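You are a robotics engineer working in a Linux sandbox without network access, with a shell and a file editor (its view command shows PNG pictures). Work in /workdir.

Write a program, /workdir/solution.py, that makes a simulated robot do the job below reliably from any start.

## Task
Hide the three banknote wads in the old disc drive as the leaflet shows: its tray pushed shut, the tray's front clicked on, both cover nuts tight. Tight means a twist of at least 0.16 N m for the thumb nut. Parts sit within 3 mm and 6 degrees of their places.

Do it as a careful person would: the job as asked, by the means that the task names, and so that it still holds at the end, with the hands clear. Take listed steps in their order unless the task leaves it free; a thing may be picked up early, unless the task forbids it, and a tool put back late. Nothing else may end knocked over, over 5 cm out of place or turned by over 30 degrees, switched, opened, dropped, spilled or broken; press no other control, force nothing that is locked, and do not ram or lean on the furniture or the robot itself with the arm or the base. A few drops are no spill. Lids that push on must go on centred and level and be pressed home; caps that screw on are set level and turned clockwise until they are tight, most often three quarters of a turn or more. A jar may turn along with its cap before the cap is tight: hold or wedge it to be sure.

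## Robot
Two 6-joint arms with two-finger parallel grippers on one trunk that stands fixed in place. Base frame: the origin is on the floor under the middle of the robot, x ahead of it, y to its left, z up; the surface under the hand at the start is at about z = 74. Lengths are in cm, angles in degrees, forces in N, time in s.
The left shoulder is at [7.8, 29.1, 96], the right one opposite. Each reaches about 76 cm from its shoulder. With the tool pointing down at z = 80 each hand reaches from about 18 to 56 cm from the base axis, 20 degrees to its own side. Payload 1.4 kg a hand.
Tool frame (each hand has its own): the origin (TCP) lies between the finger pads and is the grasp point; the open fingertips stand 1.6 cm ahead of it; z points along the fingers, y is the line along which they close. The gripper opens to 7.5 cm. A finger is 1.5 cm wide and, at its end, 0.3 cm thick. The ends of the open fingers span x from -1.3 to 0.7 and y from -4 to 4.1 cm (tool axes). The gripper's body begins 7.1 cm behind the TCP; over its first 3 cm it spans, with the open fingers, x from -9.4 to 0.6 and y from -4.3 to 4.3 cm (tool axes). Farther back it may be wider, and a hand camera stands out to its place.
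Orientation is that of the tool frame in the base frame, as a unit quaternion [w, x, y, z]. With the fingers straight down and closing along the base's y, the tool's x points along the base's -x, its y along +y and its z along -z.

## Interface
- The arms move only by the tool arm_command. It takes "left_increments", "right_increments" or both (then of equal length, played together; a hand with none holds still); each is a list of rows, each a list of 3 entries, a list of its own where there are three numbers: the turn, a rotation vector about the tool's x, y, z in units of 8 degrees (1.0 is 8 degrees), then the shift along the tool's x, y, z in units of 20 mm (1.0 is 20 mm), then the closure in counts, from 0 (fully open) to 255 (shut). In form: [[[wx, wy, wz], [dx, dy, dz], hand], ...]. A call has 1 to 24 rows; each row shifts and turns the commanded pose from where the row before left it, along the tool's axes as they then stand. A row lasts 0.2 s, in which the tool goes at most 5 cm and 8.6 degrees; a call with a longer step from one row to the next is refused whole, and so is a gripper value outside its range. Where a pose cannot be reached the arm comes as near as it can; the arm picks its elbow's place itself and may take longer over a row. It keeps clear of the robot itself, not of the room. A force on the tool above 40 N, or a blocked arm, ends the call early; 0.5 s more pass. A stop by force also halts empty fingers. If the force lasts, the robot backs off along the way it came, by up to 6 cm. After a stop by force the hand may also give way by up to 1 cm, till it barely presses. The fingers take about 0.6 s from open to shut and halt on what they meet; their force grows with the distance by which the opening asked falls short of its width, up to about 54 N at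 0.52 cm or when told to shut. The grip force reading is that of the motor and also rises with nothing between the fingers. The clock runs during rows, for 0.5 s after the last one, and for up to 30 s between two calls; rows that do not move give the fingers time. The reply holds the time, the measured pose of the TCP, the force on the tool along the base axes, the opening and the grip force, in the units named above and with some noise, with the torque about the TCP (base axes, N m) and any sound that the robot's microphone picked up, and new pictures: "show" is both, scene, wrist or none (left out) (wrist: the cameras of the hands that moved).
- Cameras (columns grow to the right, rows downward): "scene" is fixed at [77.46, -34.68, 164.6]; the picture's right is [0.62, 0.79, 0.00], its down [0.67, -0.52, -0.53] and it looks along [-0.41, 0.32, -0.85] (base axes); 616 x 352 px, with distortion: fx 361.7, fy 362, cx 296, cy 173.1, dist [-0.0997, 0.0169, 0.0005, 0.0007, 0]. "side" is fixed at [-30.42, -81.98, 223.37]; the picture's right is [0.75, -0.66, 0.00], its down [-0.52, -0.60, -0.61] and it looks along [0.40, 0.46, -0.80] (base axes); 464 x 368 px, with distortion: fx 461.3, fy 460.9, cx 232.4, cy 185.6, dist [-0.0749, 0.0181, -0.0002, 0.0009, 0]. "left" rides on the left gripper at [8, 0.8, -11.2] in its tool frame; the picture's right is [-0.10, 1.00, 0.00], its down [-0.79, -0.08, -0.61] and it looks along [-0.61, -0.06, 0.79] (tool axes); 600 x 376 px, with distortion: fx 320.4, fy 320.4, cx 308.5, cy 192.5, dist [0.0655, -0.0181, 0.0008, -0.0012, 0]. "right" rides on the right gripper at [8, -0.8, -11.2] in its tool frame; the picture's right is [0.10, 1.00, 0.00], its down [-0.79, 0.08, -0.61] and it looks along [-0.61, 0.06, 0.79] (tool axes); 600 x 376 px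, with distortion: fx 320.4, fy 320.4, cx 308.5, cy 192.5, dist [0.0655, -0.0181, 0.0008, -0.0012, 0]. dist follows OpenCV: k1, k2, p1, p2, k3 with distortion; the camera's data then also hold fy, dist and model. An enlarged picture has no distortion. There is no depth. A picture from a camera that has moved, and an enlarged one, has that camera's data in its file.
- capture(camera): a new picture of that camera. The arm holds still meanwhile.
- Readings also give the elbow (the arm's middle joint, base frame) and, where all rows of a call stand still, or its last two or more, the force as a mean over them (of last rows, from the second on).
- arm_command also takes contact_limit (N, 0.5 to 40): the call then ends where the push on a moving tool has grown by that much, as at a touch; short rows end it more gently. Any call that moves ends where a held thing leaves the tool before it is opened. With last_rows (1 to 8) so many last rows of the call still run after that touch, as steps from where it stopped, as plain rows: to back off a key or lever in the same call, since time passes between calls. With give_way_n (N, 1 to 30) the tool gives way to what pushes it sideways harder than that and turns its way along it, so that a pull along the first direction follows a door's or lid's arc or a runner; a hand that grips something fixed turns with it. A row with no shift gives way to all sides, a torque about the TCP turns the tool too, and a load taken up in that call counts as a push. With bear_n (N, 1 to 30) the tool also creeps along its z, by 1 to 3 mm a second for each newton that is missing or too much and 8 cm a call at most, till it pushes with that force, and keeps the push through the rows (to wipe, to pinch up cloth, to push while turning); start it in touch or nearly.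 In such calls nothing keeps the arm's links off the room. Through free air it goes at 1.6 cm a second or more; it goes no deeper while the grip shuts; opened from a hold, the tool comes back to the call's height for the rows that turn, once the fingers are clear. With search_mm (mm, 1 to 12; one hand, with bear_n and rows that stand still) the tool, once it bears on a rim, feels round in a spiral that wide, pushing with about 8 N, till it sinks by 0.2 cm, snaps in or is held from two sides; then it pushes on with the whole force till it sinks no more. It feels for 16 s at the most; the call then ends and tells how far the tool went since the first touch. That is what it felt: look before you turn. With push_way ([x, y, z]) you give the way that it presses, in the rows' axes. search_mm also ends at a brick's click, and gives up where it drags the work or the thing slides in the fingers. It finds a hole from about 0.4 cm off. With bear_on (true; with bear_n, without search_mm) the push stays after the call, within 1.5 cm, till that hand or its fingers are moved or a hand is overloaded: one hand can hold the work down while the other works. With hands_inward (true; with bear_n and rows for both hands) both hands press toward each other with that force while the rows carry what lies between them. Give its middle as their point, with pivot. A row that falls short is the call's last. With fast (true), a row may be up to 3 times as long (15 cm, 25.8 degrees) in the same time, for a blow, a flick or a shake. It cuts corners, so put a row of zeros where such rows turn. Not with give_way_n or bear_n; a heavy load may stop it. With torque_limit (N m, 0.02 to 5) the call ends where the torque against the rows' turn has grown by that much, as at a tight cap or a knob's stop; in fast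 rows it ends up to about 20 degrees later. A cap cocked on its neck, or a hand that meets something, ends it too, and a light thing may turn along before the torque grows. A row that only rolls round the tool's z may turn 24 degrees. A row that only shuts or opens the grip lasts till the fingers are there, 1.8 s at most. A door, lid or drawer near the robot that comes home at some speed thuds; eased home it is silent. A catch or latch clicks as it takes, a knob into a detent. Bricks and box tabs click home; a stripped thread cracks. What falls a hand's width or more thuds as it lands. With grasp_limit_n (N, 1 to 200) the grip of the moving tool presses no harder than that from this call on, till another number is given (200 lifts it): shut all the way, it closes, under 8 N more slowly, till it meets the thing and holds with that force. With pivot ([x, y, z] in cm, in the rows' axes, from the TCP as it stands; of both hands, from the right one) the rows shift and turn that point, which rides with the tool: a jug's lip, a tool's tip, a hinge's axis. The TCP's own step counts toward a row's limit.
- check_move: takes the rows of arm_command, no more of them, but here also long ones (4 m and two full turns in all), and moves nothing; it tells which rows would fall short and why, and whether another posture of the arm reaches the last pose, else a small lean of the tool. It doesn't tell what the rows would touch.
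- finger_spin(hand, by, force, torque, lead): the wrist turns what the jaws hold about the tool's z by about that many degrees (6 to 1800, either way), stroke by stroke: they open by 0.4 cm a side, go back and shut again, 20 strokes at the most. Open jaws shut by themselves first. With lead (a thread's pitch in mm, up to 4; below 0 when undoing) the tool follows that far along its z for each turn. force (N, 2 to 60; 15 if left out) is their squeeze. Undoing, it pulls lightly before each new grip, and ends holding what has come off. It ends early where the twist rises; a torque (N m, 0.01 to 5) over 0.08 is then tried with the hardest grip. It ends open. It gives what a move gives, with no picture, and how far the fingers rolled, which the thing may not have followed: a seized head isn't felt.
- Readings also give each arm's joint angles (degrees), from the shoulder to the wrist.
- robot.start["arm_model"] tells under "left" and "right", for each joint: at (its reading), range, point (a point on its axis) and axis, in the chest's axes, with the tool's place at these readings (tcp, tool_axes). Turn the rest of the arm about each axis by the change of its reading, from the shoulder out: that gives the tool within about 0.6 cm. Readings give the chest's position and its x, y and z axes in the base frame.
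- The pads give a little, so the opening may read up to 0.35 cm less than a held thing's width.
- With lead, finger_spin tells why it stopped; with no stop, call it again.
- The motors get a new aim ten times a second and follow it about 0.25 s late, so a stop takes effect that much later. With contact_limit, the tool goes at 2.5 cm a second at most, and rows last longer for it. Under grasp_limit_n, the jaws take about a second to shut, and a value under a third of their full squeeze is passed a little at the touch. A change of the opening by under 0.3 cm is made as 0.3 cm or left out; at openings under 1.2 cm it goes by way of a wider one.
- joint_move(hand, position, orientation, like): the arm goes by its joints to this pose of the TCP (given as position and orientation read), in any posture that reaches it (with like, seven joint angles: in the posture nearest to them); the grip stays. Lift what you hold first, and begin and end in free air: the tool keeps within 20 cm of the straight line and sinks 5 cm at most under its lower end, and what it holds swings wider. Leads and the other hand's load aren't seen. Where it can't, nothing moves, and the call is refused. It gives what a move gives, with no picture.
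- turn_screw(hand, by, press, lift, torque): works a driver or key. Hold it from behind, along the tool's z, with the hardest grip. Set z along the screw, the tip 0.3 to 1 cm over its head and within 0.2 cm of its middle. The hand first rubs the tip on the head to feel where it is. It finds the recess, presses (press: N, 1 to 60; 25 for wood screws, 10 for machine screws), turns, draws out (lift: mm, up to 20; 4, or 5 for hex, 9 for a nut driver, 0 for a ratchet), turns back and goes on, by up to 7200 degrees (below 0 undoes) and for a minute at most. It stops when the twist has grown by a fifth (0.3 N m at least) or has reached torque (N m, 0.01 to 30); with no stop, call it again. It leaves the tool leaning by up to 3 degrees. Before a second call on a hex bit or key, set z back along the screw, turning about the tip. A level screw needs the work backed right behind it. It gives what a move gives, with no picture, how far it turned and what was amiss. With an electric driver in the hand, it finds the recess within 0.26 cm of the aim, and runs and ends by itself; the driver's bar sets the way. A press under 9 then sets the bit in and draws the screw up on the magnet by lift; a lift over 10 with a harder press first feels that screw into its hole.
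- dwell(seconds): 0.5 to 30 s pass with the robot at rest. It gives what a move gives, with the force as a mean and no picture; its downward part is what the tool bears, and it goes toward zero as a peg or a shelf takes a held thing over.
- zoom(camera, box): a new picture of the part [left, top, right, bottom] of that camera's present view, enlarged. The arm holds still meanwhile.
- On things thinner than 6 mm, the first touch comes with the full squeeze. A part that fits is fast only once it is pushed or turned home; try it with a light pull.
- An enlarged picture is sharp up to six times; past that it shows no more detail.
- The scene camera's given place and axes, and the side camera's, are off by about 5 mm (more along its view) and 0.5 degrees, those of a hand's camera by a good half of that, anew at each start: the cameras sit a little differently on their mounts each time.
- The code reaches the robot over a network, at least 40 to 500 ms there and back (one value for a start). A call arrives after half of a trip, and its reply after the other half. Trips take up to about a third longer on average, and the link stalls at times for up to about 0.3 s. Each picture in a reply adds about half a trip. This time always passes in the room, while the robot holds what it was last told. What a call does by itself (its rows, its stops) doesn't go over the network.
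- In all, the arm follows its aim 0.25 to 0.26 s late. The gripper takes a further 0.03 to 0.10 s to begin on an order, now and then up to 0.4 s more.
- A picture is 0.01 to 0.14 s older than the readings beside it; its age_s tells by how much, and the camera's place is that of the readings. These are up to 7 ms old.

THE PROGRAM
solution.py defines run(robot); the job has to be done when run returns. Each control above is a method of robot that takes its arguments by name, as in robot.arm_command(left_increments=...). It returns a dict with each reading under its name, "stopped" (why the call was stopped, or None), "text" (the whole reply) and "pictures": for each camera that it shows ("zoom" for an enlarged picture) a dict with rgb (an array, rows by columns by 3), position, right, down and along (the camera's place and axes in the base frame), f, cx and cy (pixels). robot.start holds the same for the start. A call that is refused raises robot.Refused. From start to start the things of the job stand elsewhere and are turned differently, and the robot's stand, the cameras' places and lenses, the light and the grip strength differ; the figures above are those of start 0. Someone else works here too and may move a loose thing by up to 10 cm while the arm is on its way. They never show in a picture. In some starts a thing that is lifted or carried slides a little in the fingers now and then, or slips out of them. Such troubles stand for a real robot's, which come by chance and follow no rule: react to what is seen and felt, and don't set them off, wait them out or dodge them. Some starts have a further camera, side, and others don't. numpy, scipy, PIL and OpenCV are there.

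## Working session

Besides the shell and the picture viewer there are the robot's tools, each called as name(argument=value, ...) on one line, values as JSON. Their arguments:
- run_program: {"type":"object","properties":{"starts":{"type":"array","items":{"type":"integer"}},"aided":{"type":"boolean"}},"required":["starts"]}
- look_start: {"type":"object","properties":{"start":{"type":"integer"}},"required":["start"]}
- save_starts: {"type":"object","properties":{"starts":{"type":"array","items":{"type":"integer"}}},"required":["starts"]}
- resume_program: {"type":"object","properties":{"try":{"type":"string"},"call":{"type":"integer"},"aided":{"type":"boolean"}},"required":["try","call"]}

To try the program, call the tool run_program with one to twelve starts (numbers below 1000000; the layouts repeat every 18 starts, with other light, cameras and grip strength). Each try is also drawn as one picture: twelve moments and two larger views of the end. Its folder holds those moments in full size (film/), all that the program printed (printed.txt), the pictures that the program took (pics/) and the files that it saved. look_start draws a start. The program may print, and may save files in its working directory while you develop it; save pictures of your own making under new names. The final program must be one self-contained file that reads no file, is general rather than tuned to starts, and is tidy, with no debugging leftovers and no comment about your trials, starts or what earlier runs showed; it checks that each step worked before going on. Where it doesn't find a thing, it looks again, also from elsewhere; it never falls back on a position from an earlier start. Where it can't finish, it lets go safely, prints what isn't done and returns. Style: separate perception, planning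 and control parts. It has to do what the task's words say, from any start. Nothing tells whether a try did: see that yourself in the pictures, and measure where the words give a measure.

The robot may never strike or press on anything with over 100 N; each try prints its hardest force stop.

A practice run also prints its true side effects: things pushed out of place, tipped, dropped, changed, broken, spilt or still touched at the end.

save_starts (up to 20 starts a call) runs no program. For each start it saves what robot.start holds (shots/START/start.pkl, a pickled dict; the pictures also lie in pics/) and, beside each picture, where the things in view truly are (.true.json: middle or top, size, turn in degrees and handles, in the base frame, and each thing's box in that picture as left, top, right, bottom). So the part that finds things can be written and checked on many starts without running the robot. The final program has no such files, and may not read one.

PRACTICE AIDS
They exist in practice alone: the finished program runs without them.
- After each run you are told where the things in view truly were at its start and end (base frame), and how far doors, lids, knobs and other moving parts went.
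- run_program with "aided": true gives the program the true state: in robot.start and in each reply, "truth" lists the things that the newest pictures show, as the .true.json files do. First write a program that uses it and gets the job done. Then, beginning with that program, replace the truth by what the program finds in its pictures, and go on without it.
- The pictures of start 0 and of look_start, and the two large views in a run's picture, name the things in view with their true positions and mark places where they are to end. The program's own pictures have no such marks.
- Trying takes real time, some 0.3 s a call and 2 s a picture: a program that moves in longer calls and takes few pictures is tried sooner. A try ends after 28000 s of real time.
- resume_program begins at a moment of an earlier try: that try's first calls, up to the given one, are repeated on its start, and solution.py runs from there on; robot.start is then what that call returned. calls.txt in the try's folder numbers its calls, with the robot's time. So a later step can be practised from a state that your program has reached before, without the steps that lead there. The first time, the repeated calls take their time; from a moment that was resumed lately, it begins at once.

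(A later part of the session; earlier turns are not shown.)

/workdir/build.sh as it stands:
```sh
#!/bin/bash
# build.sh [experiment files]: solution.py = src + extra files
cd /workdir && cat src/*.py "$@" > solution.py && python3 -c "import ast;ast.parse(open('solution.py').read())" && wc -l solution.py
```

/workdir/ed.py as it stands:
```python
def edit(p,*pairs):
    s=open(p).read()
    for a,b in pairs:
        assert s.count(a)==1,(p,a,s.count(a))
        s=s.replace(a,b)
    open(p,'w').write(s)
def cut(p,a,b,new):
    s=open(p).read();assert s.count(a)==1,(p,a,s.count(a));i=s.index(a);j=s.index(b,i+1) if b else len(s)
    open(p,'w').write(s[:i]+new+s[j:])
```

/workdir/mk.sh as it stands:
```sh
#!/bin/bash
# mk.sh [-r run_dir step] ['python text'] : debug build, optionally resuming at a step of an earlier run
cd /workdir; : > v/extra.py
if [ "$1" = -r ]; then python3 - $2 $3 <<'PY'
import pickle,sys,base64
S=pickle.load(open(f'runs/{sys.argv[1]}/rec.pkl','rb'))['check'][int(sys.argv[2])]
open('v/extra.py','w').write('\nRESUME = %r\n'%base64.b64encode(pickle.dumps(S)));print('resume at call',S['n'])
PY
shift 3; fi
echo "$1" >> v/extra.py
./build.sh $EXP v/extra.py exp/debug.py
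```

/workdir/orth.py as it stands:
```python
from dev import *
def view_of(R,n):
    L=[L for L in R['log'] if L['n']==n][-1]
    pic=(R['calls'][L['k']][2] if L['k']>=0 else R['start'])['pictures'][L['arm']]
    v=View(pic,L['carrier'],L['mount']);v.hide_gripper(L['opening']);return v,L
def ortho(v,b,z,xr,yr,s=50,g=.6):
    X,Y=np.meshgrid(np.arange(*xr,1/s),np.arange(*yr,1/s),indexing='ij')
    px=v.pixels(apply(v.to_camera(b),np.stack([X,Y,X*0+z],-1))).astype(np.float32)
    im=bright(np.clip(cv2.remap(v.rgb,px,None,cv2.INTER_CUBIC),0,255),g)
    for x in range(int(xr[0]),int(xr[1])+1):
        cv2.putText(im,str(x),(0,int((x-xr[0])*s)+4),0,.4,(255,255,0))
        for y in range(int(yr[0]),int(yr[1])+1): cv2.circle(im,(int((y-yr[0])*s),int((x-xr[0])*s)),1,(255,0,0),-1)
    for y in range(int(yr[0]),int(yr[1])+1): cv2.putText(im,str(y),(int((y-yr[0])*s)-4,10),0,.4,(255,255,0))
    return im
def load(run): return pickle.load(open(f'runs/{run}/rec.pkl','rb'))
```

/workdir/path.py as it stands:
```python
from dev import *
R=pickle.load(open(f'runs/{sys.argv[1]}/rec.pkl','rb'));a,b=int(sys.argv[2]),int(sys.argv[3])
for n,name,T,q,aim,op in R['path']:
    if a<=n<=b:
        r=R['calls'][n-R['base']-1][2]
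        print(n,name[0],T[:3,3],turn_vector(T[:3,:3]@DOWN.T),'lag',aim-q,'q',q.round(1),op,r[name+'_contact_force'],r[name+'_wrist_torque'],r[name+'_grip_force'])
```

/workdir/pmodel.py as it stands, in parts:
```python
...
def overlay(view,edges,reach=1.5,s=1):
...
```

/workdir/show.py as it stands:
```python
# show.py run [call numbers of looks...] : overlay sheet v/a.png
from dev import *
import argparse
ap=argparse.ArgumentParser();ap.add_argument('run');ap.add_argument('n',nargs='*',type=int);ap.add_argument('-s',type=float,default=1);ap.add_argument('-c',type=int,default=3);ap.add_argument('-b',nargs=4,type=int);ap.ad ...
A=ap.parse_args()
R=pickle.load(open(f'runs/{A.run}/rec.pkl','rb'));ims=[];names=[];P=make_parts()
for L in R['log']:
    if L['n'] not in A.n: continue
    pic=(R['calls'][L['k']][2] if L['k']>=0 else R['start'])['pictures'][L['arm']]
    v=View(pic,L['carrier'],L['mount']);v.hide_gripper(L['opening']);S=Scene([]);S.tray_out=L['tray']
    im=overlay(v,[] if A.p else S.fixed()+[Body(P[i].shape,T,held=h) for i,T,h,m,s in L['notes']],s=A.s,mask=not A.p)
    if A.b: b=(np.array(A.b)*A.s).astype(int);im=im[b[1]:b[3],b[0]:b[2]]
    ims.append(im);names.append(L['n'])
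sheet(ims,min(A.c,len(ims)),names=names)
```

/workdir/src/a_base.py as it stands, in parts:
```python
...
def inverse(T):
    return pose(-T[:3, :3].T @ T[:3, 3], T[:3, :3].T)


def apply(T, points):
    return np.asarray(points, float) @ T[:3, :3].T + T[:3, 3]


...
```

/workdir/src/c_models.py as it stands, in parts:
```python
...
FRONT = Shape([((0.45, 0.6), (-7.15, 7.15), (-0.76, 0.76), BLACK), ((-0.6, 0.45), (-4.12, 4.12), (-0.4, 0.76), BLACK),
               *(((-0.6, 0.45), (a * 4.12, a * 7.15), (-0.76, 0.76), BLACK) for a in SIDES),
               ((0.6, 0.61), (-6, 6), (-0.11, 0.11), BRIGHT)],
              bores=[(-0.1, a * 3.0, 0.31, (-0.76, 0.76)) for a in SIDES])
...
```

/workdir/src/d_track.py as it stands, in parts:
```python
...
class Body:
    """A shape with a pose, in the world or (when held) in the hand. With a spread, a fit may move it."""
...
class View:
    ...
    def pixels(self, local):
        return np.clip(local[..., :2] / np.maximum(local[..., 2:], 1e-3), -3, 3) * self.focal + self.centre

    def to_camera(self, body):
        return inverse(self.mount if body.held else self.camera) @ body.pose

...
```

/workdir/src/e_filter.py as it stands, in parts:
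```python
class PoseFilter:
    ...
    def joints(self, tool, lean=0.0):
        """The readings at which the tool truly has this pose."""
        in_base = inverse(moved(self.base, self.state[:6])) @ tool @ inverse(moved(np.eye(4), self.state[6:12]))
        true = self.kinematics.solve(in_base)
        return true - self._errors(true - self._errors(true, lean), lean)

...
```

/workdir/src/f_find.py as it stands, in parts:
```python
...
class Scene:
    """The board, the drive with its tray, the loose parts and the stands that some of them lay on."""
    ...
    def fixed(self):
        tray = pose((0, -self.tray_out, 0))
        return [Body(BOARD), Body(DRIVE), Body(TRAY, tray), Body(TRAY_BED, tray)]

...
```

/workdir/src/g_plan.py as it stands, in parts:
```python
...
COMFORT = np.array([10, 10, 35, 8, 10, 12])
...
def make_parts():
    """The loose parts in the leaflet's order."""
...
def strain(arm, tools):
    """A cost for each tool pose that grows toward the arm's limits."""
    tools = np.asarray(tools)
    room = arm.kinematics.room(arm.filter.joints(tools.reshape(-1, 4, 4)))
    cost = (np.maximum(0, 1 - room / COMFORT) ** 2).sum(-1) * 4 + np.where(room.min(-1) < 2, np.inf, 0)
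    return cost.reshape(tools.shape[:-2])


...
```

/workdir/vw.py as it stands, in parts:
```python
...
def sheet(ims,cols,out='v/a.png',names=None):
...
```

```bash
cd /workdir && python3 - <<'EOF'
from ed import *
edit('src/g_plan.py',('''    """A cost for each tool pose that grows toward the arm's limits."""
    tools = np.asarray(tools)
    room = arm.kinematics.room(arm.filter.joints(tools.reshape(-1, 4, 4)))
    cost = (np.maximum(0, 1 - room / COMFORT) ** 2).sum(-1) * 4 + np.where(room.min(-1) < 2, np.inf, 0)
    return cost.reshape(tools.shape[:-2])
''','''    """A cost for each tool pose that grows toward the arm's limits and toward the other arm."""
    shape, tools = np.shape(tools)[:-2], np.reshape(tools, (-1, 4, 4))
    room = arm.kinematics.room(arm.filter.joints(tools))
    cost = (np.maximum(0, 1 - room / COMFORT) ** 2).sum(-1) * 4 + np.where(room.min(-1) < 2, np.inf, 0)
    across = -np.sign(arm.kinematics.points[0, 1]) * apply(inverse(arm.filter.base), tools[:, :3, 3])[:, 1]
    return (cost + (np.maximum(0, across - 8) / 6) ** 2).reshape(shape)
'''))
EOF
./mk.sh ''
```

```text
1932 solution.py
```

run_program(starts=[12,0])

```text
start 12: the program ran to its end; ended at 1334 s after 701 calls; force stops 0; side effects: none; picture: runs/016_start12/film.png
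truly, at the start (base frame, cm): green banknote wad middle [28.7, 23.5, 75.3], turned 134.0 degrees; green banknote wad middle [30.6, 14.5, 75.3], turned -90.0 degrees; dummy circuit card middle [47.3, -40.5, 76.1], turned -90.0 degrees; slim banknote wad middle [32.3, -40.0, 75.8], turned -90.0 degrees; drive cover middle [45.3, 18.1, 76.1], turned -90.0 degrees; tray front middle [29.2, -7.0, 75.6], turned 180.0 degrees; thumb nut middle [29.3, -20.5, 75.5], turned -90.0 degrees; thumb nut middle [29.3, -26.5, 75.5], turned -90.0 degrees; old drive tray middle [43.3, -22.8, 78.0], slid to 12.5 (shut 0.0, open 12.5); blue parts board middle [39.8, -10.0, 74.8], turned -90.0 degrees; old disc drive middle [43.3, -7.0, 77.3], turned -90.0 degrees; disc drive leaflet middle [70.6, -10.9, 87.3], turned -86.0 degrees
truly, at the end (base frame, cm): green banknote wad middle [43.2, -4.3, 75.6], turned -90.0 degrees; green banknote wad middle [43.3, -11.3, 75.6], turned -90.0 degrees; dummy circuit card middle [43.3, -7.5, 76.9], turned -90.0 degrees; slim banknote wad middle [43.2, -10.0, 78.1], turned -90.0 degrees; drive cover middle [45.3, 18.1, 76.1], turned -90.0 degrees; tray front middle [28.9, -7.0, 75.6], turned -180.0 degrees; thumb nut middle [29.3, -20.5, 75.5], turned -90.0 degrees; thumb nut middle [29.3, -26.5, 75.5], turned -90.0 degrees; old drive tray middle [43.3, -10.2, 78.0], slid to 0.0 (shut 0.0, open 12.5); blue parts board middle [39.8, -10.0, 74.8], turned -90.0 degrees; old disc drive middle [43.3, -6.9, 77.3], turned -90.0 degrees
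truly, parts that move: old drive tray slides from 0 (shut) to 125 (open) mm: 125 at the start, -0 to 125 on the way, 0 at the end
('[-14.24 -0.01 0.76 y180.0 t0.0]', array([ 0.07, -0.38], dtype=float32))
 668      pick  -> False (19) 
 668      recover tray front
 668        view_from [[-18.57 -13.01   0.  ] [-18.57  12.99   0.  ] [ -9.9  -13.01   0.  ] [ -9.9   12.99   0.  ]] [-23.89  -0.01  24.14] None
 672          look right 0.80 [-0.02  0.    0.02 -0.01  0.01  0.1 ] card:0.61/25 wad:0.95/48 cover:0.91/27 nut:0.81/36 nut:0.78/35
 672        view_from  -> View (4) 
 672        find (View) tray front Scene (-14.24 -0.01) (14 21) 5.50 -> True (0) ('[-14.35 -0.12 0.76 y-179.7 t0.0]', array([ 0.07, -0.38], dtype=float32))
 672      stand_up tray front
 672        inspect tray front
 672          view_from .. [-26.96  -0.18  18.79]
 674            look right 0.80 [ 0.05 -0.05 -0.   -0.08 -0.08 -0.19] card:0.57/13 wad:0.90/19 front:0.88/101[-14.38 -0.09 0.77 y-179.6 t0.0] cover:0.85/14 nut:0.79/39 nut:0.46/10
 674          view_from  -> View (2) 
[43.24  8.27  3.97 13.07 11.88 19.16 24.69 29.07] [0.88 0.58 0.49 0.58 0.58 0.71 0.86 0.74]
 674          view_from .. [-1.73 -0.06 18.79]
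 678            look left 0.77 [ 0.02  0.   -0.    0.01 -0.    0.  ] front:0.58/51[-14.33 -0.07 0.74 y-179.8 t0.0] nut:0.58/36 nut:0.86/35
 678          view_from  -> View (4) 
[56.91 12.87 -1.28  5.51 36.05 24.9  14.79 47.4 ] [0.65 0.49 0.4  0.36 0.75 0.51 0.36 0.73]
 678      transfer tray front -> (<right p0 h-90 w1.2> [3.00 -21.00 0.76 y180.0 t0.0] False) (0) 
 678      pick tray front <right p0 h-90 w1.2>
 682        look right 0.75 [ 0.05 -0.09 -0.02 -0.16 -0.08 -0.15] card:0.87/25 wad:0.91/24 front:0.45/55[-14.34 -0.03 0.76 y-179.9 t0.0]
 684        look right 0.70 [-0.07  0.11  0.01  0.14  0.04  0.24] card:0.82/10 wad:0.52/3 front:0.45/57[-14.35 -0.01 0.76 y-179.9 t0.0]
 695        settle [-14.35 -0.01 4.09 y90.1 t180.0] 0.15 -> False (10) [ 0.42 -0.05  0.03  0.15 -0.07 -0.21]
 697        look right 0.65 [-0.   -0.01  0.02 -0.04 -0.    0.07] card:0.78/13 front:0.36/59[-14.35 0.01 0.77 y-180.0 t0.0]
 697        find (View) tray front Scene [-14.35  -0.01] 12 5.50 -> False (0) ('[-14.35 -0.01 0.76 y-179.9 t0.0]', array([ 0.07, -0.38], dtype=float32))
 697      pick  -> False (19) 
Starting over: the tray front could not be picked up
 697  regroup 
 699    look right 0.80 [ 0.06 -0.06 -0.02 -0.15 -0.14 -0.12] card:0.85/36 wad:0.93/31 cover:0.90/33
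Stopped: it went wrong again and again. Not done: tray front clicked on; cover on; first nut tight; second nut tight
 699  clear_hands 
===== end 701 cpu 161

start 0: the program ran to its end; ended at 412 s after 327 calls; force stops 0; side effects: drive front is still touched; picture: runs/016_start0/film.png
truly, at the start (base frame, cm): green banknote wad middle [30.6, 33.5, 75.3], turned -90.0 degrees; green banknote wad middle [30.6, 24.5, 75.3], turned -90.0 degrees; dummy circuit card middle [47.3, -30.5, 76.1], turned -90.0 degrees; slim banknote wad middle [32.3, -30.0, 75.8], turned -90.0 degrees; drive cover middle [45.3, 28.1, 76.1], turned -90.0 degrees; tray front middle [28.8, 4.8, 75.4], turned 13.0 degrees; thumb nut middle [29.3, -10.5, 75.5], turned -90.0 degrees; thumb nut middle [30.8, -17.9, 75.5], turned 38.0 degrees; old drive tray middle [43.3, -12.8, 78.0], slid to 12.5 (shut 0.0, open 12.5); blue parts board middle [39.8, 0.0, 74.8], turned -90.0 degrees; old disc drive middle [43.3, 3.0, 77.3], turned -90.0 degrees; disc drive leaflet middle [70.6, 3.1, 87.3], turned -91.0 degrees
truly, at the end (base frame, cm): green banknote wad middle [43.2, 5.7, 75.6], turned -90.0 degrees; green banknote wad middle [43.3, -1.3, 75.6], turned -90.0 degrees; dummy circuit card middle [43.3, 2.5, 76.9], turned -90.0 degrees; slim banknote wad middle [43.3, 0.0, 78.1], turned -90.0 degrees; drive cover middle [45.3, 28.1, 76.1], turned -90.0 degrees; tray front middle [46.2, -15.9, 85.1], turned -140.0 degrees; thumb nut middle [29.3, -10.5, 75.5], turned -90.0 degrees; thumb nut middle [30.8, -17.9, 75.5], turned 38.0 degrees; old drive tray middle [43.3, -0.2, 78.0], slid to 0.0 (shut 0.0, open 12.5); blue parts board middle [39.8, 0.0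, 74.8], turned -90.0 degrees; old disc drive middle [43.3, 3.1, 77.3], turned -90.0 degrees; disc drive leaflet middle [70.6, 3.1, 87.3], turned -91.0 degrees
truly, parts that move: old drive tray slides from 0 (shut) to 125 (open) mm: 125 at the start, -0 to 125 on the way, 0 at the end
4 2.09 y-9.6 t180.0] 0.09 2.00 -> True (1) [ 0.06  0.    0.04  0.17 -0.36 -0.18]
 320          shut 25 -> None (1) (1.57, 20.7)
 322          look right 0.64 [ 0.02 -0.02 -0.02 -0.03 -0.04 -0.03] wad:0.31/1 front*:0.72/41[-0.90 -16.30 2.72 y-99.6 t89.9]
 322        pick  -> True (11) 
 322        set_down tray front [3.00 -19.00 0.95 y-140.0 t27.0] [-1.92 -1.61  0.  ]
 325          look right FAILED 0.00 [0. 0. 0. 0. 0. 0.] 
Starting over: the drive is not seen where it should be
 325  regroup 
 327    look right 0.79 [ 0.02 -0.    0.03 -0.01 -0.08  0.  ] front*:0.91/41[2.95 -19.00 10.29 y-140.2 t27.3]
===== 6 tray front clicked on call 327 cpu 62
 327  click_on tray front
 327    fetch tray front
 327      set_down tray front None
Traceback (most recent call last):
  File "solution.py", line 1929, in run
    try: _inner_run(rec)
         ~~~~~~~~~~^^^^^
  File "solution.py", line 1829, in run
    job.persist(steps_left[0][1])
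    ~~~~~~~~~~~^^^^^^^^^^^^^^^^^^
  File "solution.py", line 1471, in persist
    return step()
  File "solution.py", line 1922, in g
    _D['check'][k] = dict(_state(self), step=k); print('=====', k, name, 'call', _n(), 'cpu %.0f' % _time.process_time()); f()
                                                                                                                           ~^^
  File "solution.py", line 1462, in <lambda>
    ("tray front clicked on", lambda: self.click_on(front)),
                                      ~~~~~~~~~~~~~^^^^^^^
  File "solution.py", line 1869, in g
    try: r = f(*a, **k)
             ~^^^^^^^^^
  File "solution.py", line 1756, in click_on
    place, arm = self.fetch(front), front.holder
                 ~~~~~~~~~~^^^^^^^
  File "solution.py", line 1869, in g
    try: r = f(*a, **k)
             ~^^^^^^^^^
  File "solution.py", line 1639, in fetch
    self.set_down(part, self.planner.place_aside(part))
    ~~~~~~~~~~~~~^^^^^^^^^^^^^^^^^^^^^^^^^^^^^^^^^^^^^^
  File "solution.py", line 1869, in g
    try: r = f(*a, **k)
             ~^^^^^^^^^
  File "solution.py", line 1626, in set_down
    self.travel(arm, raised(place, 2) @ inverse(part.pose))
                     ~~~~~~^^^^^^^^^^
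  File "solution.py", line 67, in raised
    return shifted(T, UP * by)
  File "solution.py", line 63, in shifted
    return pose(by) @ T
           ~~~~~~~~~^~~
ValueError: matmul: Input operand 1 does not have enough dimensions (has 0, gufunc core with signature (n?,k),(k,m?)->(n?,m?) requires 1)

===== end 327 cpu 62
```

```bash
cd /workdir; grep -v "look\|view_from\|settle" runs/016_start0/printed.txt | cut -c1-200 | sed -n 10,110p
```

```text
   4    find (View View View View) thumb nut Scene (-3.50 -3) (20 42) -> True (0) ('[-12.52 -20.92 -0.00 y0.0 t0.0]', array([ 0.44, -1.38], dtype=float32))
===== 1 first thick wad into its pocket call 4 cpu 45
   4  seat thick wad
   4    fetch thick wad
   4      transfer thick wad -> (<left p10 h-0 w5.08> [0.00 -4.40 0.26 y-0.0 t0.0] True) (0) 
   4      pick thick wad <left p10 h-0 w5.08>
  19        shut 15 -> None (1) (5.04, 13.4)
  21      pick  -> True (17) 
  21    fetch  -> [0.00 -4.40 0.26 y-0.0 t0.0] (17) 
  21    insert thick wad [0.00 -4.40 0.26 y-0.0 t0.0] 0.17
  21      line_up thick wad [0.00 -4.40 0.26 y-0.0 t0.0] [[0.   0.   2.2 ] [0.   0.   0.85]]
  64      lower [-0.16 -4.38 2.14 y0.0 t169.9] 4.12 -> 0.02 (11) [ 0.02  0.01 -0.02  0.03 -0.15  0.  ]
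  64    insert  -> True (43) 
  64    release thick wad
===== 2 second thick wad into its pocket call 68 cpu 46
  68  seat thick wad
  68    fetch thick wad
  68      transfer thick wad -> (<left p0 h-0 w5.08> [0.00 2.60 0.26 y-0.0 t0.0] True) (0) 
  68      pick thick wad <left p0 h-0 w5.08>
  81        shut 15 -> None (1) (5.04, 13.6)
  83      pick  -> True (15) 
  83    fetch  -> [0.00 2.60 0.26 y-0.0 t0.0] (15) 
  83    insert thick wad [0.00 2.60 0.26 y-0.0 t0.0] 0.17
  83      line_up thick wad [0.00 2.60 0.26 y-0.0 t0.0] [[0.   0.   2.2 ] [0.   0.   0.85]]
 104      lower [0.02 2.61 1.91 y0.1 t179.9] 4.12 -> 0.03 (8) [ 0.04 -0.07 -0.03 -0.16 -0.07 -0.01]
 104    insert  -> True (21) 
 104    release thick wad
===== 3 circuit card onto its posts call 108 cpu 48
 108  seat circuit card
 108    fetch circuit card
 108      transfer circuit card -> (<right p0 h-60 w2.8> [0.00 -0.60 1.50 y-0.0 t0.0] True) (0) 
 108      pick circuit card <right p0 h-60 w2.8>
 119        shut 25 -> None (1) (2.69, 26.3)
 121      pick  -> True (13) 
 121    fetch  -> [0.00 -0.60 1.50 y-0.0 t0.0] (13) 
 121    insert circuit card [0.00 -0.60 1.50 y-0.0 t0.0] 0.17
 121      line_up circuit card [0.00 -0.60 1.50 y-0.0 t0.0] [[0.   0.3  2.8 ] [0.   0.25 1.  ] [0.   0.   0.95]]
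 153      lower [-0.02 -0.56 3.19 y-60.0 t179.8] 9.47 -> 0.08 (8) [ 0.01 -0.07 -0.08  0.03 -0.03 -0.11]
 153    insert  -> True (32) 
 153    release circuit card
===== 4 tray pushed shut call 157 cpu 50
 157  shut_tray 
 199    push [0.00 -10.90 3.63 y-0.0 t180.0] (0 1 0) 12 -> 0.02 (36) [ 0.05  0.02 -0.1   0.05 -0.4   0.09]
 204    find_tray View Scene -> (-0.01 0.75) (0) 
===== 5 slim wad into the tray call 204 cpu 50
 204  seat slim wad
 204    fetch slim wad
 204      transfer slim wad -> (<right p10 h-0 w5.08> [0.00 -3.12 3.05 y-0.0 t0.0] True) (0) 
 204      pick slim wad <right p10 h-0 w5.08>
 218        shut 15 -> None (1) (5.04, 11.9)
 220      pick  -> True (16) 
 220    fetch  -> [0.00 -3.12 3.05 y-0.0 t0.0] (16) 
 220    insert slim wad [0.00 -3.12 3.05 y-0.0 t0.0] 0.17
 220      line_up slim wad [0.00 -3.12 3.05 y-0.0 t0.0] [[0.  0.  2. ] [0.  0.  0.6]]
 232      lower [-0.14 -3.12 4.70 y0.3 t170.7] 4.12 -> 0.02 (6) [-0.05 -0.05 -0.02  0.16 -0.2  -0.2 ]
 232    insert  -> True (12) 
 232    release slim wad
===== 6 tray front clicked on call 236 cpu 51
 236  click_on tray front
 236    fetch tray front
 236      stand_up tray front
 236        inspect tray front
[ 8.1  18.73 51.76 34.85 30.   19.12  3.51 23.2 ] [0.58 0.63 0.95 0.78 0.86 0.65 0.48 0.83]
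[ 0.78 27.85 89.09 66.29 47.1  28.87  4.23 22.81] [0.38 0.59 0.79 0.74 0.62 0.57 0.46 0.45]
 243        roll tray front -> (<right p0 h45 w1.52> [-3.00 -15.00 0.95 y-80.0 t27.0]) (0) 
 243        pick tray front <right p0 h45 w1.52>
 257          shut 25 -> None (1) (1.54, 20.6)
 259        pick  -> True (16) 
 259        set_down tray front [-3.00 -15.00 0.95 y-80.0 t27.0] [ 0.43 -2.46  0.  ]
 269          lower [-8.07 -17.29 1.49 y10.3 t117.3] 0 0.50 -> 0.11 (6) [ 0.04  0.04 -0.11 -0.22 -0.51 -0.14]
 269          release tray front [ 0.43 -2.46  0.  ]
 272        inspect tray front
[ -2.72 -12.96  28.24  22.22   7.67  -0.96  -7.43   1.9 ] [0.41 0.33 0.72 0.66 0.55 0.44 0.38 0.48]
[ 6.73  9.58 81.63 68.1  19.13 27.12 12.85 17.17] [0.54 0.8  0.94 0.88 0.57 0.8  0.77 0.6 ]
 279        roll tray front -> (<right p0 h45 w1.52> [-1.00 -17.00 0.95 y-100.0 t27.0]) (0) 
 279        pick tray front <right p0 h45 w1.52>
 291          shut 25 -> None (1) (1.57, 21.1)
 293        pick  -> True (14) 
 293        set_down tray front [-1.00 -17.00 0.95 y-100.0 t27.0] [-0.43 -2.46  0.  ]
 302          lower [-6.39 -17.38 1.46 y-10.6 t117.1] 0 0.50 -> 0.08 (6) [ 0.02 -0.03 -0.08 -0.44  0.12 -0.33]
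 302          release tray front [-0.43 -2.46  0.  ]
 305        inspect tray front
[ 3.7  22.07 51.62 39.13  3.16 22.47 15.51 22.63] [0.49 0.8  0.94 0.83 0.48 0.75 0.7  0.68]
[-7.73  5.88 67.53 51.64 -3.17 19.68  1.43 23.07] [0.28 0.3  0.6  0.56 0.37 0.42 0.32 0.46]
 311        roll tray front -> (<right p0 h45 w1.52> [3.00 -19.00 0.95 y-140.0 t27.0]) (0) 
 311        pick tray front <right p0 h45 w1.52>
 320          shut 25 -> None (1) (1.57, 20.7)
 322        pick  -> True (11) 
 322        set_down tray front [3.00 -19.00 0.95 y-140.0 t27.0] [-1.92 -1.61  0.  ]
Starting over: the drive is not seen where it should be
 325  regroup 
===== 6 tray front clicked on call 327 cpu 62
 327  click_on tray front
 327    fetch tray front
 327      set_down tray front None
Traceback (most recent call last):
  File "solution.py", line 1929, in run
    try: _inner_run(rec)
         ~~~~~~~~~~^^^^^
  File "solution.py", line 1829, in run
    job.persist(steps_left[0][1])
```

```bash
cd /workdir && grep -n "=====\|SOUND\|STOP\|Starting" runs/016_start12/printed.txt | head -30; awk '/===== 6/{f=1} f' runs/016_start12/printed.txt | head -32 | cut -c1-220
```

```text
3:===== 0 finding the parts call 0 cpu 4
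19:===== 1 first thick wad into its pocket call 4 cpu 45
44:===== 2 second thick wad into its pocket call 37 cpu 46
73:===== 3 circuit card onto its posts call 94 cpu 47
102:===== 4 tray pushed shut call 152 cpu 49
109:===== 5 slim wad into the tray call 198 cpu 50
125: 213        STOPPED stopped in row 8 (right hand): the held thing left the tool; the commanded pose is now the measured one
126:Starting over: stopped in row 8 (right hand): the held thing left the tool; the commanded pose is now the measured one
129:===== 5 slim wad into the tray call 216 cpu 50
161:===== 6 tray front clicked on call 257 cpu 52
182:Starting over: the tray front is not seen where it was
185:===== 6 tray front clicked on call 274 cpu 55
249:Starting over: the tray front is not seen where it was
252:===== 6 tray front clicked on call 320 cpu 68
351:Starting over: the tray front is not seen where it was
354:===== 6 tray front clicked on call 394 cpu 90
380:Starting over: the tray front is not seen where it was
383:===== 6 tray front clicked on call 412 cpu 94
465:Starting over: the tray front is not seen where it was
468:===== 6 tray front clicked on call 495 cpu 111
512:Starting over: the tray front is not seen where it was
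515:===== 6 tray front clicked on call 540 cpu 120
675:Starting over: the tray front could not be picked up
680:===== end 701 cpu 161
===== 6 tray front clicked on call 257 cpu 52
 257  click_on tray front
 257    fetch tray front
 257      stand_up tray front
 257        inspect tray front
 257          view_from .. [-26.78   0.06  18.78]
 260            look right 0.80 [-0.16 -0.11 -0.11 -0.26  0.37  0.04] card:0.54/11 wad:0.91/23[-0.06 -3.12 2.94 y0.0 t0.1] front:0.83/81 cover:0.92/32 nut:0.81/40 nut:0.56/12
 260          view_from  -> View (3) 
[42.76  8.69  5.39 13.1  13.33 19.84 25.01 30.  ] [0.88 0.59 0.5  0.58 0.6  0.72 0.87 0.75]
 260          view_from .. [-1.55  0.04 18.78]
 265            look left 0.77 [ 1.14 -0.06 -0.13  0.13 -0.43 -0.43] front:0.59/48 nut:0.69/29 nut:0.80/33
 265          view_from  -> View (5) 
[57.9  16.24  3.71  3.63 37.73 28.25 17.97 50.99] [0.69 0.52 0.43 0.36 0.76 0.53 0.38 0.78]
 265          view_from .. [-30.44   0.07  15.56]
 269            look right 0.68 [-0.08 -0.04 -0.07 -0.15  0.1   0.13] card:0.50/11 wad:0.78/37[-0.05 -3.12 2.95 y0.0 t0.2] front:0.91/81 cover:0.95/51 nut:0.77/38 nut:0.58/12
 269          view_from  -> View (4) 
[109.58  29.69  -3.83  14.24  46.08  51.53  48.13  86.24] [0.94 0.65 0.38 0.55 0.58 0.82 0.9  0.78]
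 269          view_from .. [-7.84  0.04 21.83]
 272            look right 0.63 [-0.02 -0.08 -0.09 -0.18  0.03  0.12] front:0.44/54 nut:0.42/46
 272          view_from  -> View (3) 
[109.88  36.38  -8.23   5.4   55.55  47.33  52.16  89.47] [0.45 0.55 0.41 0.37 0.57 0.41 0.51 0.5 ]
Starting over: the tray front is not seen where it was
 272  regroup 
 274    look right 0.68 [ 0.01  0.01 -0.   -0.01 -0.05  0.1 ] nut:0.40/41 nut:0.26/5
===== 6 tray front clicked on call 274 cpu 55
 274  click_on tray front
 274    fetch tray front
 274      recover tray front
 274        view_from [[-18.47 -13.02   0.  ] [-18.47  12.98   0.  ] [ -9.8  -13.02   0.  ] [ -9.8   12.98   0.  ]] [-23.79  -0.02  24.14] None
 277          look right 0.81 [-0.02 -0.06  0.   -0.15  0.01  0.06] card:0.60/26 wad:0.95/48[-0.06 -3.12 2.95 y0.1 t0.3] cover:0.93/51 nut:0.81/37 nut:0.80/36
 277        view_from  -> View (3) 
 277        find (View) tray front Scene (-14.14 -0.02) (14 21) 5.50 -> True (0) ('[-14.17 -0.10 0.76 y-179.9 t0.0]', array([ 0.07, -0.38], dtype=float32))
```

```bash
cd /workdir && awk '/===== 6/{f=1} f' runs/016_start12/printed.txt | sed -n 33,75p | grep -v "^\[\|view_from" | cut -c1-200; python3 - <<'EOF'
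from orth import *
R=load('016_start12');P=make_parts();ims=[]
def crop(v,T,h,plain,s=3):
    b=Body(FRONT,T,held=h);px=v.pixels(apply(v.to_camera(b),FRONT.corners));c=px.mean(0)
    im=overlay(v,[] if plain else [b],Scene([]).fixed(),s=s,mask=False)
    M=np.float32([[1,0,450-c[0]*s],[0,1,110-c[1]*s]]);return cv2.warpAffine(im,M,(900,220))
for n in (260,265,269,272,682,697):
    v,L=view_of(R,n)
    for i,T,h,m,s in L['notes']:
        if i==4: ims+=[crop(v,T,h,1,3 if n<600 else 2),crop(v,T,h,0,3 if n<600 else 2)]
sheet(ims,2)
EOF
```

```text
 277      stand_up tray front
 277        inspect tray front
 279            look right 0.81 [-0.06 -0.03 -0.04 -0.1   0.15  0.05] card:0.54/11 wad:0.91/23[-0.06 -3.13 2.95 y0.1 t0.3] front:0.88/101 cover:0.92/34 nut:0.77/40 nut:0.56/13
 283            look left 0.77 [ 0.02 -0.03  0.02  0.03  0.05 -0.03] front:0.59/51 nut:0.59/35 nut:0.82/35
 283      transfer tray front -> (<right p0 h-90 w1.2> [3.00 -21.00 0.76 y180.0 t0.0] False) (0) 
 283      pick tray front <right p0 h-90 w1.2>
 288        look right 0.72 [-0.04 -0.05 -0.01 -0.15 -0.13  0.23] card:0.89/23 wad:0.93/28 front:0.44/56[-14.16 0.05 0.76 y179.9 t0.0] cover:0.75/7
 288        find (View) tray front Scene [-14.11  -0.04] 12 5.50 -> True (0) ('[-14.00 0.34 0.60 y179.6 t90.0]', array([ 0.07, -0.38], dtype=float32))
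 288      pick  -> False (5) 
 288      stand_up tray front
 288        inspect tray front
 292            look left 0.68 [ 0.35  0.08 -0.05  0.28 -0.57 -0.31] card:0.62/6 wad:0.78/19 front:0.47/93[-13.66 0.21 0.62 y-179.6 t90.0] cover:0.77/27 nut:0.79/38 nut:0.67/22
 295            look left 0.72 [ 0.05 -0.19  0.04 -0.23 -0.31 -0.59] front:0.43/82[-13.73 0.18 0.67 y-179.5 t90.0] nut:0.63/36 nut:0.82/35
 298            look left 0.67 [ 0.11  0.14 -0.14  0.72  0.22 -0.44] card:0.38/14 wad:0.59/38 front:0.34/60[-13.69 0.18 0.58 y-179.6 t90.0] cover:0.90/47 nut:0.79/36 nut:0.71/18
 302            look right 0.61 [-0.    0.03 -0.05 -0.02 -0.08  0.15] front:0.54/82[-13.85 0.16 0.74 y-179.3 t90.0] nut:0.40/46
 302      transfer tray front -> (<right p0 h-90 w1.2> [3.00 -21.00 0.76 y180.0 t0.0] False) (0) 
 302      pick tray front <right p0 h-90 w1.2>
 304        look right 0.71 [ 0.03 -0.06  0.01 -0.16 -0.12  0.08] card:0.91/26 wad:0.91/29 front:0.41/53[-13.75 0.13 0.76 y-180.0 t0.0] cover:0.60/11
 304        find (View) tray front Scene [-13.91   0.16] 12 5.50 -> True (0) ('[-13.85 0.03 1.12 y1.1 t15.4]', array([ 0.07, -0.38], dtype=float32))
 304      pick  -> False (2) 
 304      stand_up tray front
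 304        inspect tray front
 306            look right 0.78 [-0.1  -0.03  0.01 -0.09  0.2   0.07] card:0.53/14 wad:0.92/28 front:0.67/35[-13.88 0.11 0.55 y0.4 t17.3] cover:0.86/20 nut:0.77/40 nut:0.55/13
```

View /workdir/v/a.png

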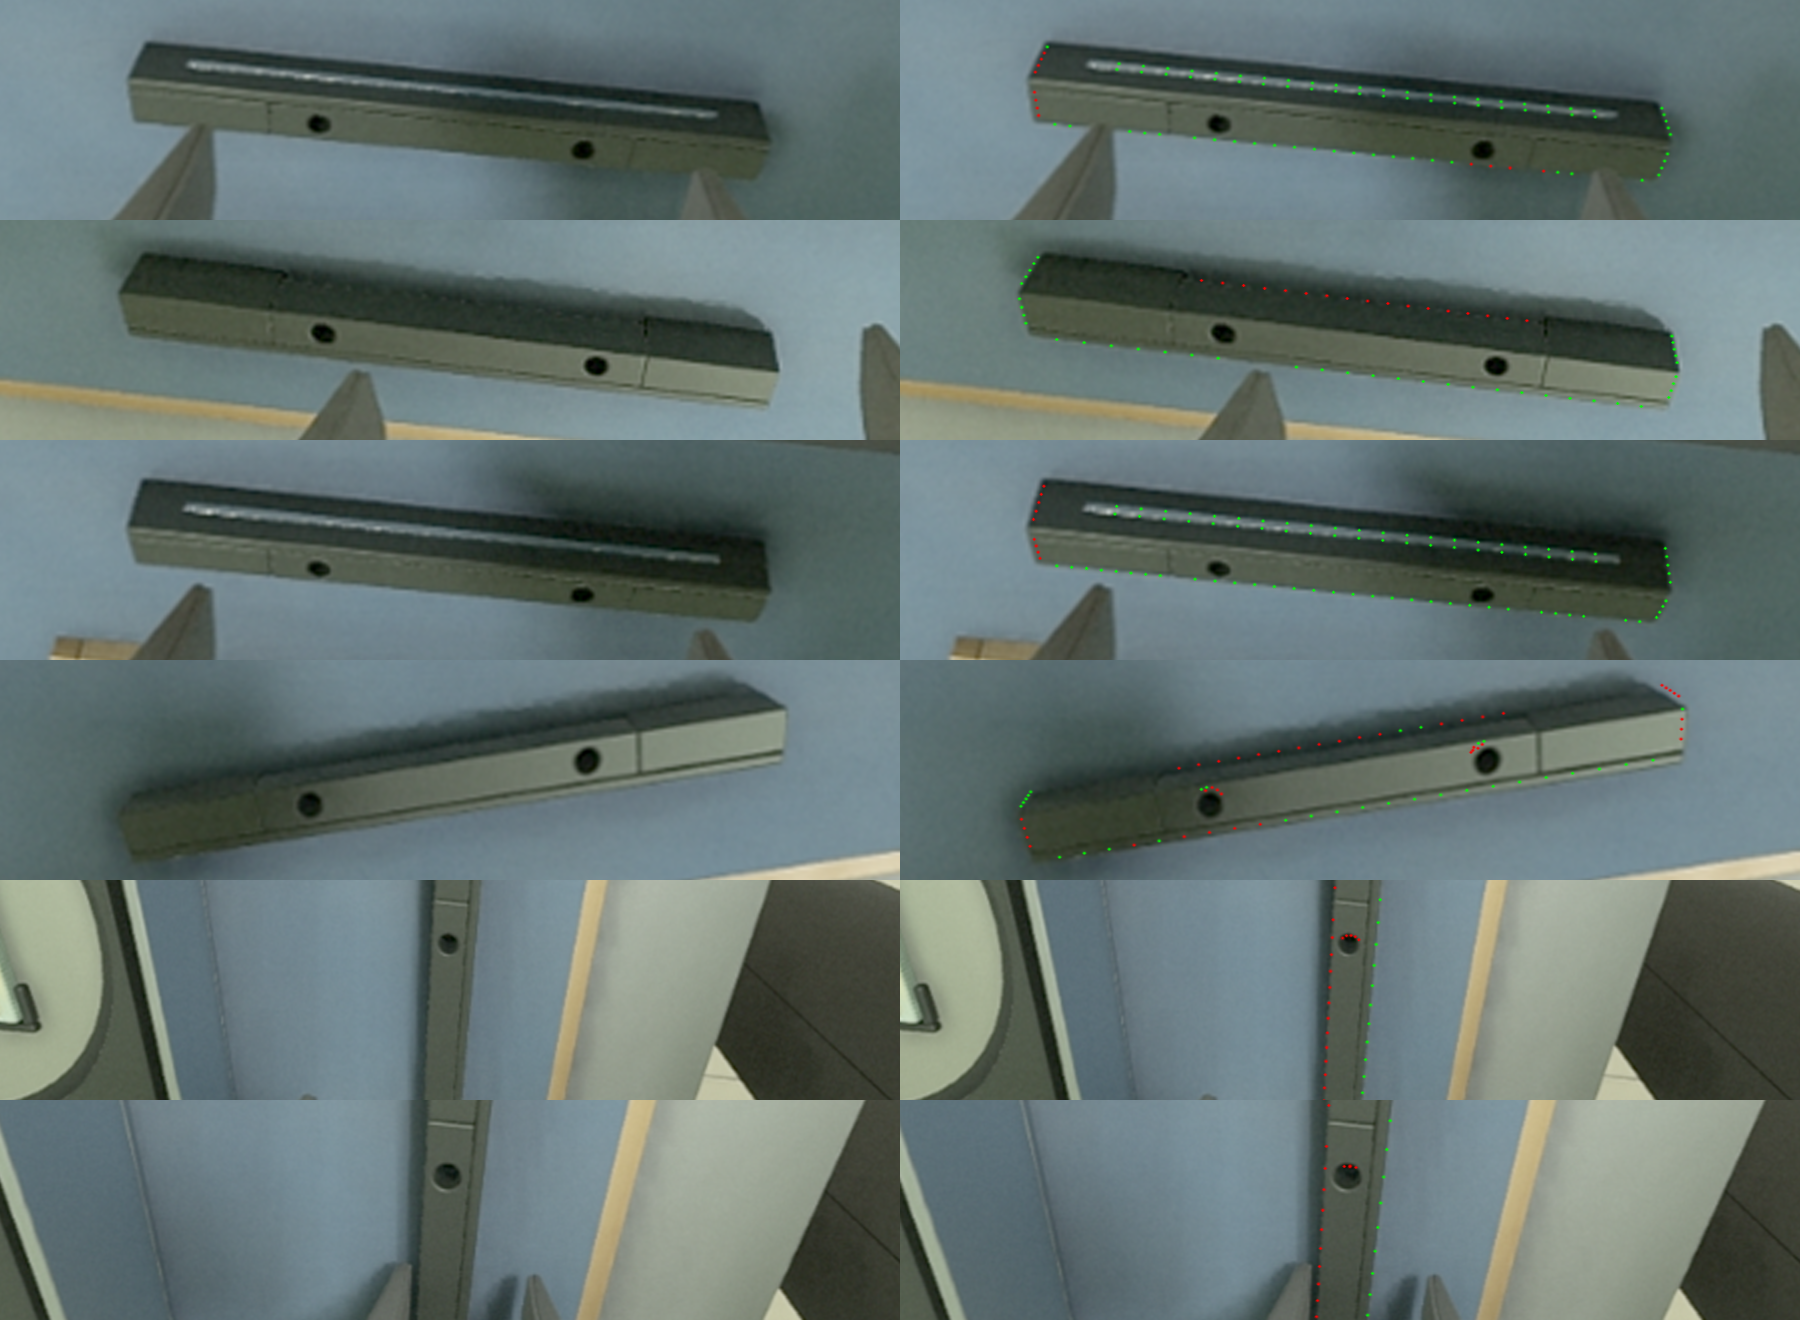

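```bash
cd /workdir && python3 path.py 016_start0 260 273; python3 path.py 016_start12 683 696; python3 show.py 016_start0 241 243 259 263 275 279 -c 3; awk '/===== 6/{f=1} f' runs/016_start0/printed.txt | grep look | head -12 | cut -c1-200
```

```text
261 r [ -8.02 -17.57   3.46] [62.21  5.94  8.49] lag [-0.01  0.19  0.45 -1.43 -0.87  0.62] q [  3.1  50.5 104.4  39.4  29.6 -13.8] 1.54 [-2.9, 0.5, 1.3] [0.0, 0.01, 0.0] 20.6
263 r [ -8.11 -17.41   2.  ] [62.11  5.22  8.91] lag [ 0.28  0.69  0.67 -0.55 -0.92  0.48] q [  3.6  52.3 105.3  35.5  29.5 -13. ] 1.54 [-0.1, 0.1, 1.3] [-0.05, 0.02, 0.01] 20.8
264 r [ -8.12 -17.31   1.61] [62.78  5.62  8.68] lag [ 0.21  0.23  0.45 -1.25 -0.22  0.6 ] q [  3.5  53.6 104.6  35.7  28.9 -13.3] 1.54 [0.4, -0.2, 0.4] [0.05, -0.07, 0.03] 20.6
265 r [ -8.14 -17.33   1.59] [62.77  5.63  8.68] lag [ 0.17  0.88  0.21 -0.91  0.34  0.11] q [  3.5  53.6 104.7  35.7  28.9 -13.4] 1.54 [-2.5, 0.6, 3.2] [0.0, -0.12, -0.03] 20.9
266 r [ -8.11 -17.32   1.61] [62.77  5.52  8.67] lag [ 0.18  0.89  0.01 -0.83  0.09  0.11] q [  3.5  53.5 104.7  35.5  28.9 -13.2] 1.54 [0.0, -0.5, 1.3] [-0.02, -0.04, 0.06] 20.9
267 r [ -8.11 -17.36   1.6 ] [62.78  5.63  8.51] lag [ 0.24  0.81  0.1  -1.12  0.1  -0.02] q [  3.5  53.6 104.6  35.6  28.9 -13.2] 1.54 [-0.9, -0.8, 2.2] [-0.05, -0.07, 0.02] 20.4
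268 r [ -8.12 -17.35   1.6 ] [62.83  5.59  8.72] lag [ 0.35  0.78  0.15 -1.24 -0.14  0.11] q [  3.5  53.7 104.6  35.8  28.8 -13.5] 1.54 [-1.8, -0.2, 2.3] [-0.05, -0.01, -0.01] 20.8
269 r [ -8.11 -17.33   1.6 ] [62.84  5.57  8.75] lag [ 0.36  0.82  0.08 -1.08 -0.2   0.47] q [  3.6  53.6 104.6  35.8  28.8 -13.4] 1.54 [-0.8, -0.9, 2.4] [-0.07, 0.01, 0.03] 20.8
270 r [ -8.13 -17.33   1.62] [62.83  5.68  8.68] lag [ 0.11  0.04  0.02 -0.15 -0.01  0.03] q [  3.5  53.6 104.5  35.9  28.8 -13.5] 1.54 [0.5, 0.5, -0.8] [0.01, 0.02, -0.02] 20.5
271 r [ -8.16 -17.16   2.02] [63.86  5.82  8.04] lag [ 0.13  0.28 -0.2  -0.24  1.07 -0.36] q [  3.4  53.4 104.8  36.   27.8 -13.1] 2.34 [-0.1, -0.5, 0.5] [0.06, 0.05, -0.01] 0.0
272 r [ -7.71 -19.65   4.99] [63.96  5.61  8.04] lag [-0.02 -0.8   0.32  0.61  0.18 -0.19] q [ -0.6  50.5 101.6  49.1  28.8 -21.2] 2.34 [1.3, -0.6, -0.6] [0.03, -0.03, 0.02] 0.0
683 r [-14.99  -0.04   4.25] [ 0.06  0.76 90.42] lag [-0.91  0.97  0.09 -0.67  0.22 -0.8 ] q [ 50.2  31.5 109.6  40.4  89.1 -37.2] 7.51 [-0.4, 1.6, 0.7] [-0.04, 0.02, 0.02] 0.0
685 r [-15.17  -0.06   4.1 ] [ 0.21  0.81 90.63] lag [-0.92  0.97 -0.39 -0.31  0.23 -0.81] q [ 50.2  31.5 110.1  40.   89.1 -37.2] 2.72 [-0.2, 1.5, 0.3] [-0.01, -0.03, 0.0] 0.1
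686 r [-14.81  -0.01   4.06] [-0.04  0.31 90.31] lag [-0.99  1.04 -1.05 -0.38  0.46 -0.79] q [ 49.9  31.7 109.8  39.7  89.4 -37.2] 2.72 [-1.0, -1.8, -0.1] [0.0, 0.02, -0.01] 0.0
687 r [-14.8    0.     4.06] [ 0.09  0.17 90.31] lag [-0.88  1.07 -1.05 -0.26  0.45 -0.7 ] q [ 49.9  31.6 109.9  39.5  89.3 -37.2] 2.72 [-1.4, -0.7, -0.4] [-0.02, 0.02, -0.01] 0.0
688 r [-14.78   0.03   4.06] [-0.04  0.17 90.31] lag [-0.94  0.97 -0.9  -0.22  0.44 -0.76] q [ 49.9  31.7 109.8  39.6  89.4 -37.2] 2.72 [-1.2, -0.6, 0.3] [0.0, 0.06, 0.01] 0.0
689 r [-14.79   0.04   4.06] [-0.05  0.17 90.31] lag [-0.96  0.97 -0.9  -0.22  0.33 -0.77] q [ 49.9  31.7 109.8  39.6  89.4 -37.1] 2.72 [-0.3, -0.2, 0.1] [-0.01, 0.03, -0.01] 0.1
690 r [-14.79   0.04   4.06] [-0.05  0.17 90.31] lag [-0.96  0.98 -0.9  -0.21  0.29 -0.77] q [ 49.9  31.7 109.8  39.6  89.4 -37.1] 2.72 [-0.5, 0.2, 0.9] [-0.01, 0.02, 0.01] 0.1
691 r [-14.77   0.04   4.06] [-0.06  0.17 90.31] lag [-0.94  0.97 -0.88 -0.21  0.28 -0.76] q [ 49.9  31.7 109.8  39.6  89.4 -37.1] 2.72 [-0.8, -1.4, 0.8] [0.03, 0.06, 0.02] 0.0
692 r [-14.78   0.04   4.06] [-0.06  0.17 90.31] lag [-0.94  0.96 -0.88 -0.22  0.28 -0.76] q [ 49.9  31.7 109.8  39.6  89.4 -37.1] 2.72 [-1.5, -1.1, 0.1] [0.01, 0.04, -0.01] 0.1
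693 r [-14.78   0.04   4.06] [-0.06  0.17 90.31] lag [-0.94  0.96 -0.88 -0.22  0.28 -0.76] q [ 49.9  31.7 109.8  39.6  89.4 -37.1] 2.72 [-1.5, -0.2, -0.2] [-0.04, 0.05, -0.01] 0.0
694 r [-14.77   0.04   4.06] [-0.06  0.17 90.31] lag [-0.93  0.95 -0.86 -0.23  0.28 -0.75] q [ 49.9  31.7 109.8  39.6  89.4 -37.2] 2.72 [-0.9, -0.8, 1.3] [0.02, 0.04, -0.01] 0.1
695 r [-14.77   0.04   4.06] [-0.05  0.17 90.31] lag [-0.93  0.95 -0.86 -0.24  0.29 -0.74] q [ 49.9  31.7 109.8  39.6  89.4 -37.2] 2.72 [-0.3, -0.8, -0.8] [0.0, 0.03, -0.03] 0.1
696 r [-14.89  -0.07   2.52] [ 0.04  0.72 90.38] lag [-0.7   0.87 -0.05 -0.6  -0.   -0.66] q [ 49.9  33.9 110.5  37.1  89.3 -37.2] 2.72 [0.2, 0.0, 1.2] [-0.01, 0.01, -0.03] 0.1
 240            look left 0.81 [-0.05  0.17 -0.17  0.34  0.24  0.17] card:0.60/9 wad:0.62/4[0.04 -3.09 2.96 y0.0 t0.2] front:0.92/82 cover:0.87/13 nut:0.87/36
 243            look left 0.84 [ 0.01 -0.09 -0.06  0.49 -0.44 -0.4 ] wad:0.74/14[0.02 -3.08 2.97 y-0.0 t0.2] front:0.79/77 nut:0.56/6 nut:0.80/29
 249          look right 0.82 [ 0.03 -0.14 -0.08 -0.33  0.08  0.07] card:0.88/18 wad:0.93/38 front:0.94/72[-14.58 1.71 0.61 y12.4 t90.0] cover:0.81/9
 251          look right 0.70 [-0.07 -0.01 -0.03 -0.09  0.07  0.14] card:0.44/9 wad:0.90/22 front:0.59/92[-14.56 1.71 0.61 y12.4 t90.0]
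 256          look right 0.76 [ 0.07 -0.06 -0.   -0.11 -0.08 -0.05] card:0.53/4 wad:0.86/17 front:0.90/58[-14.55 1.71 0.61 y12.4 t90.0]
 259          look right 0.75 [-0.02  0.05 -0.01  0.08  0.    0.02] card:0.66/15 wad:0.91/26 front*:0.86/50[-14.67 1.55 2.79 y12.0 t89.4]
 262          look right 0.61 [ 0.11 -0.01 -0.02 -0.01 -0.38  0.12] card:0.12/6 wad:0.73/15 front*:0.75/49[-2.85 -15.27 2.68 y-79.8 t27.4] cover:0.59/4 nut:0.77/43 nut:0.63/80
 276            look right 0.69 [-0.08 -0.04  0.02 -0.06  0.19 -0.06] wad:0.89/36 front:0.47/50[-3.09 -14.51 0.53 y-80.3 t0.3] nut:0.39/51 nut:0.82/35
 279            look right 0.73 [-0.   -0.07  0.02 -0.18  0.01 -0.07] wad:0.89/22 front:0.51/81[-3.09 -14.43 0.62 y-80.6 t0.3] nut:0.66/11 nut:0.79/44
 282          look right 0.68 [ 0.01 -0.04  0.03 -0.05 -0.01 -0.02] card:0.10/13 wad:0.78/9 front:0.65/72[-3.08 -14.39 0.60 y-80.8 t90.0] nut:0.87/44 nut:0.83/38
 284          look right 0.71 [ 0.01 -0.07  0.   -0.12  0.01 -0.02] front:0.64/69[-3.08 -14.38 0.61 y-80.8 t90.0] nut:0.80/68 nut:0.77/58
 288          look right 0.69 [-0.04  0.   -0.01 -0.05  0.06  0.12] front:0.63/57[-3.09 -14.40 0.60 y-80.8 t90.0] nut:0.80/71 nut:0.74/69
```

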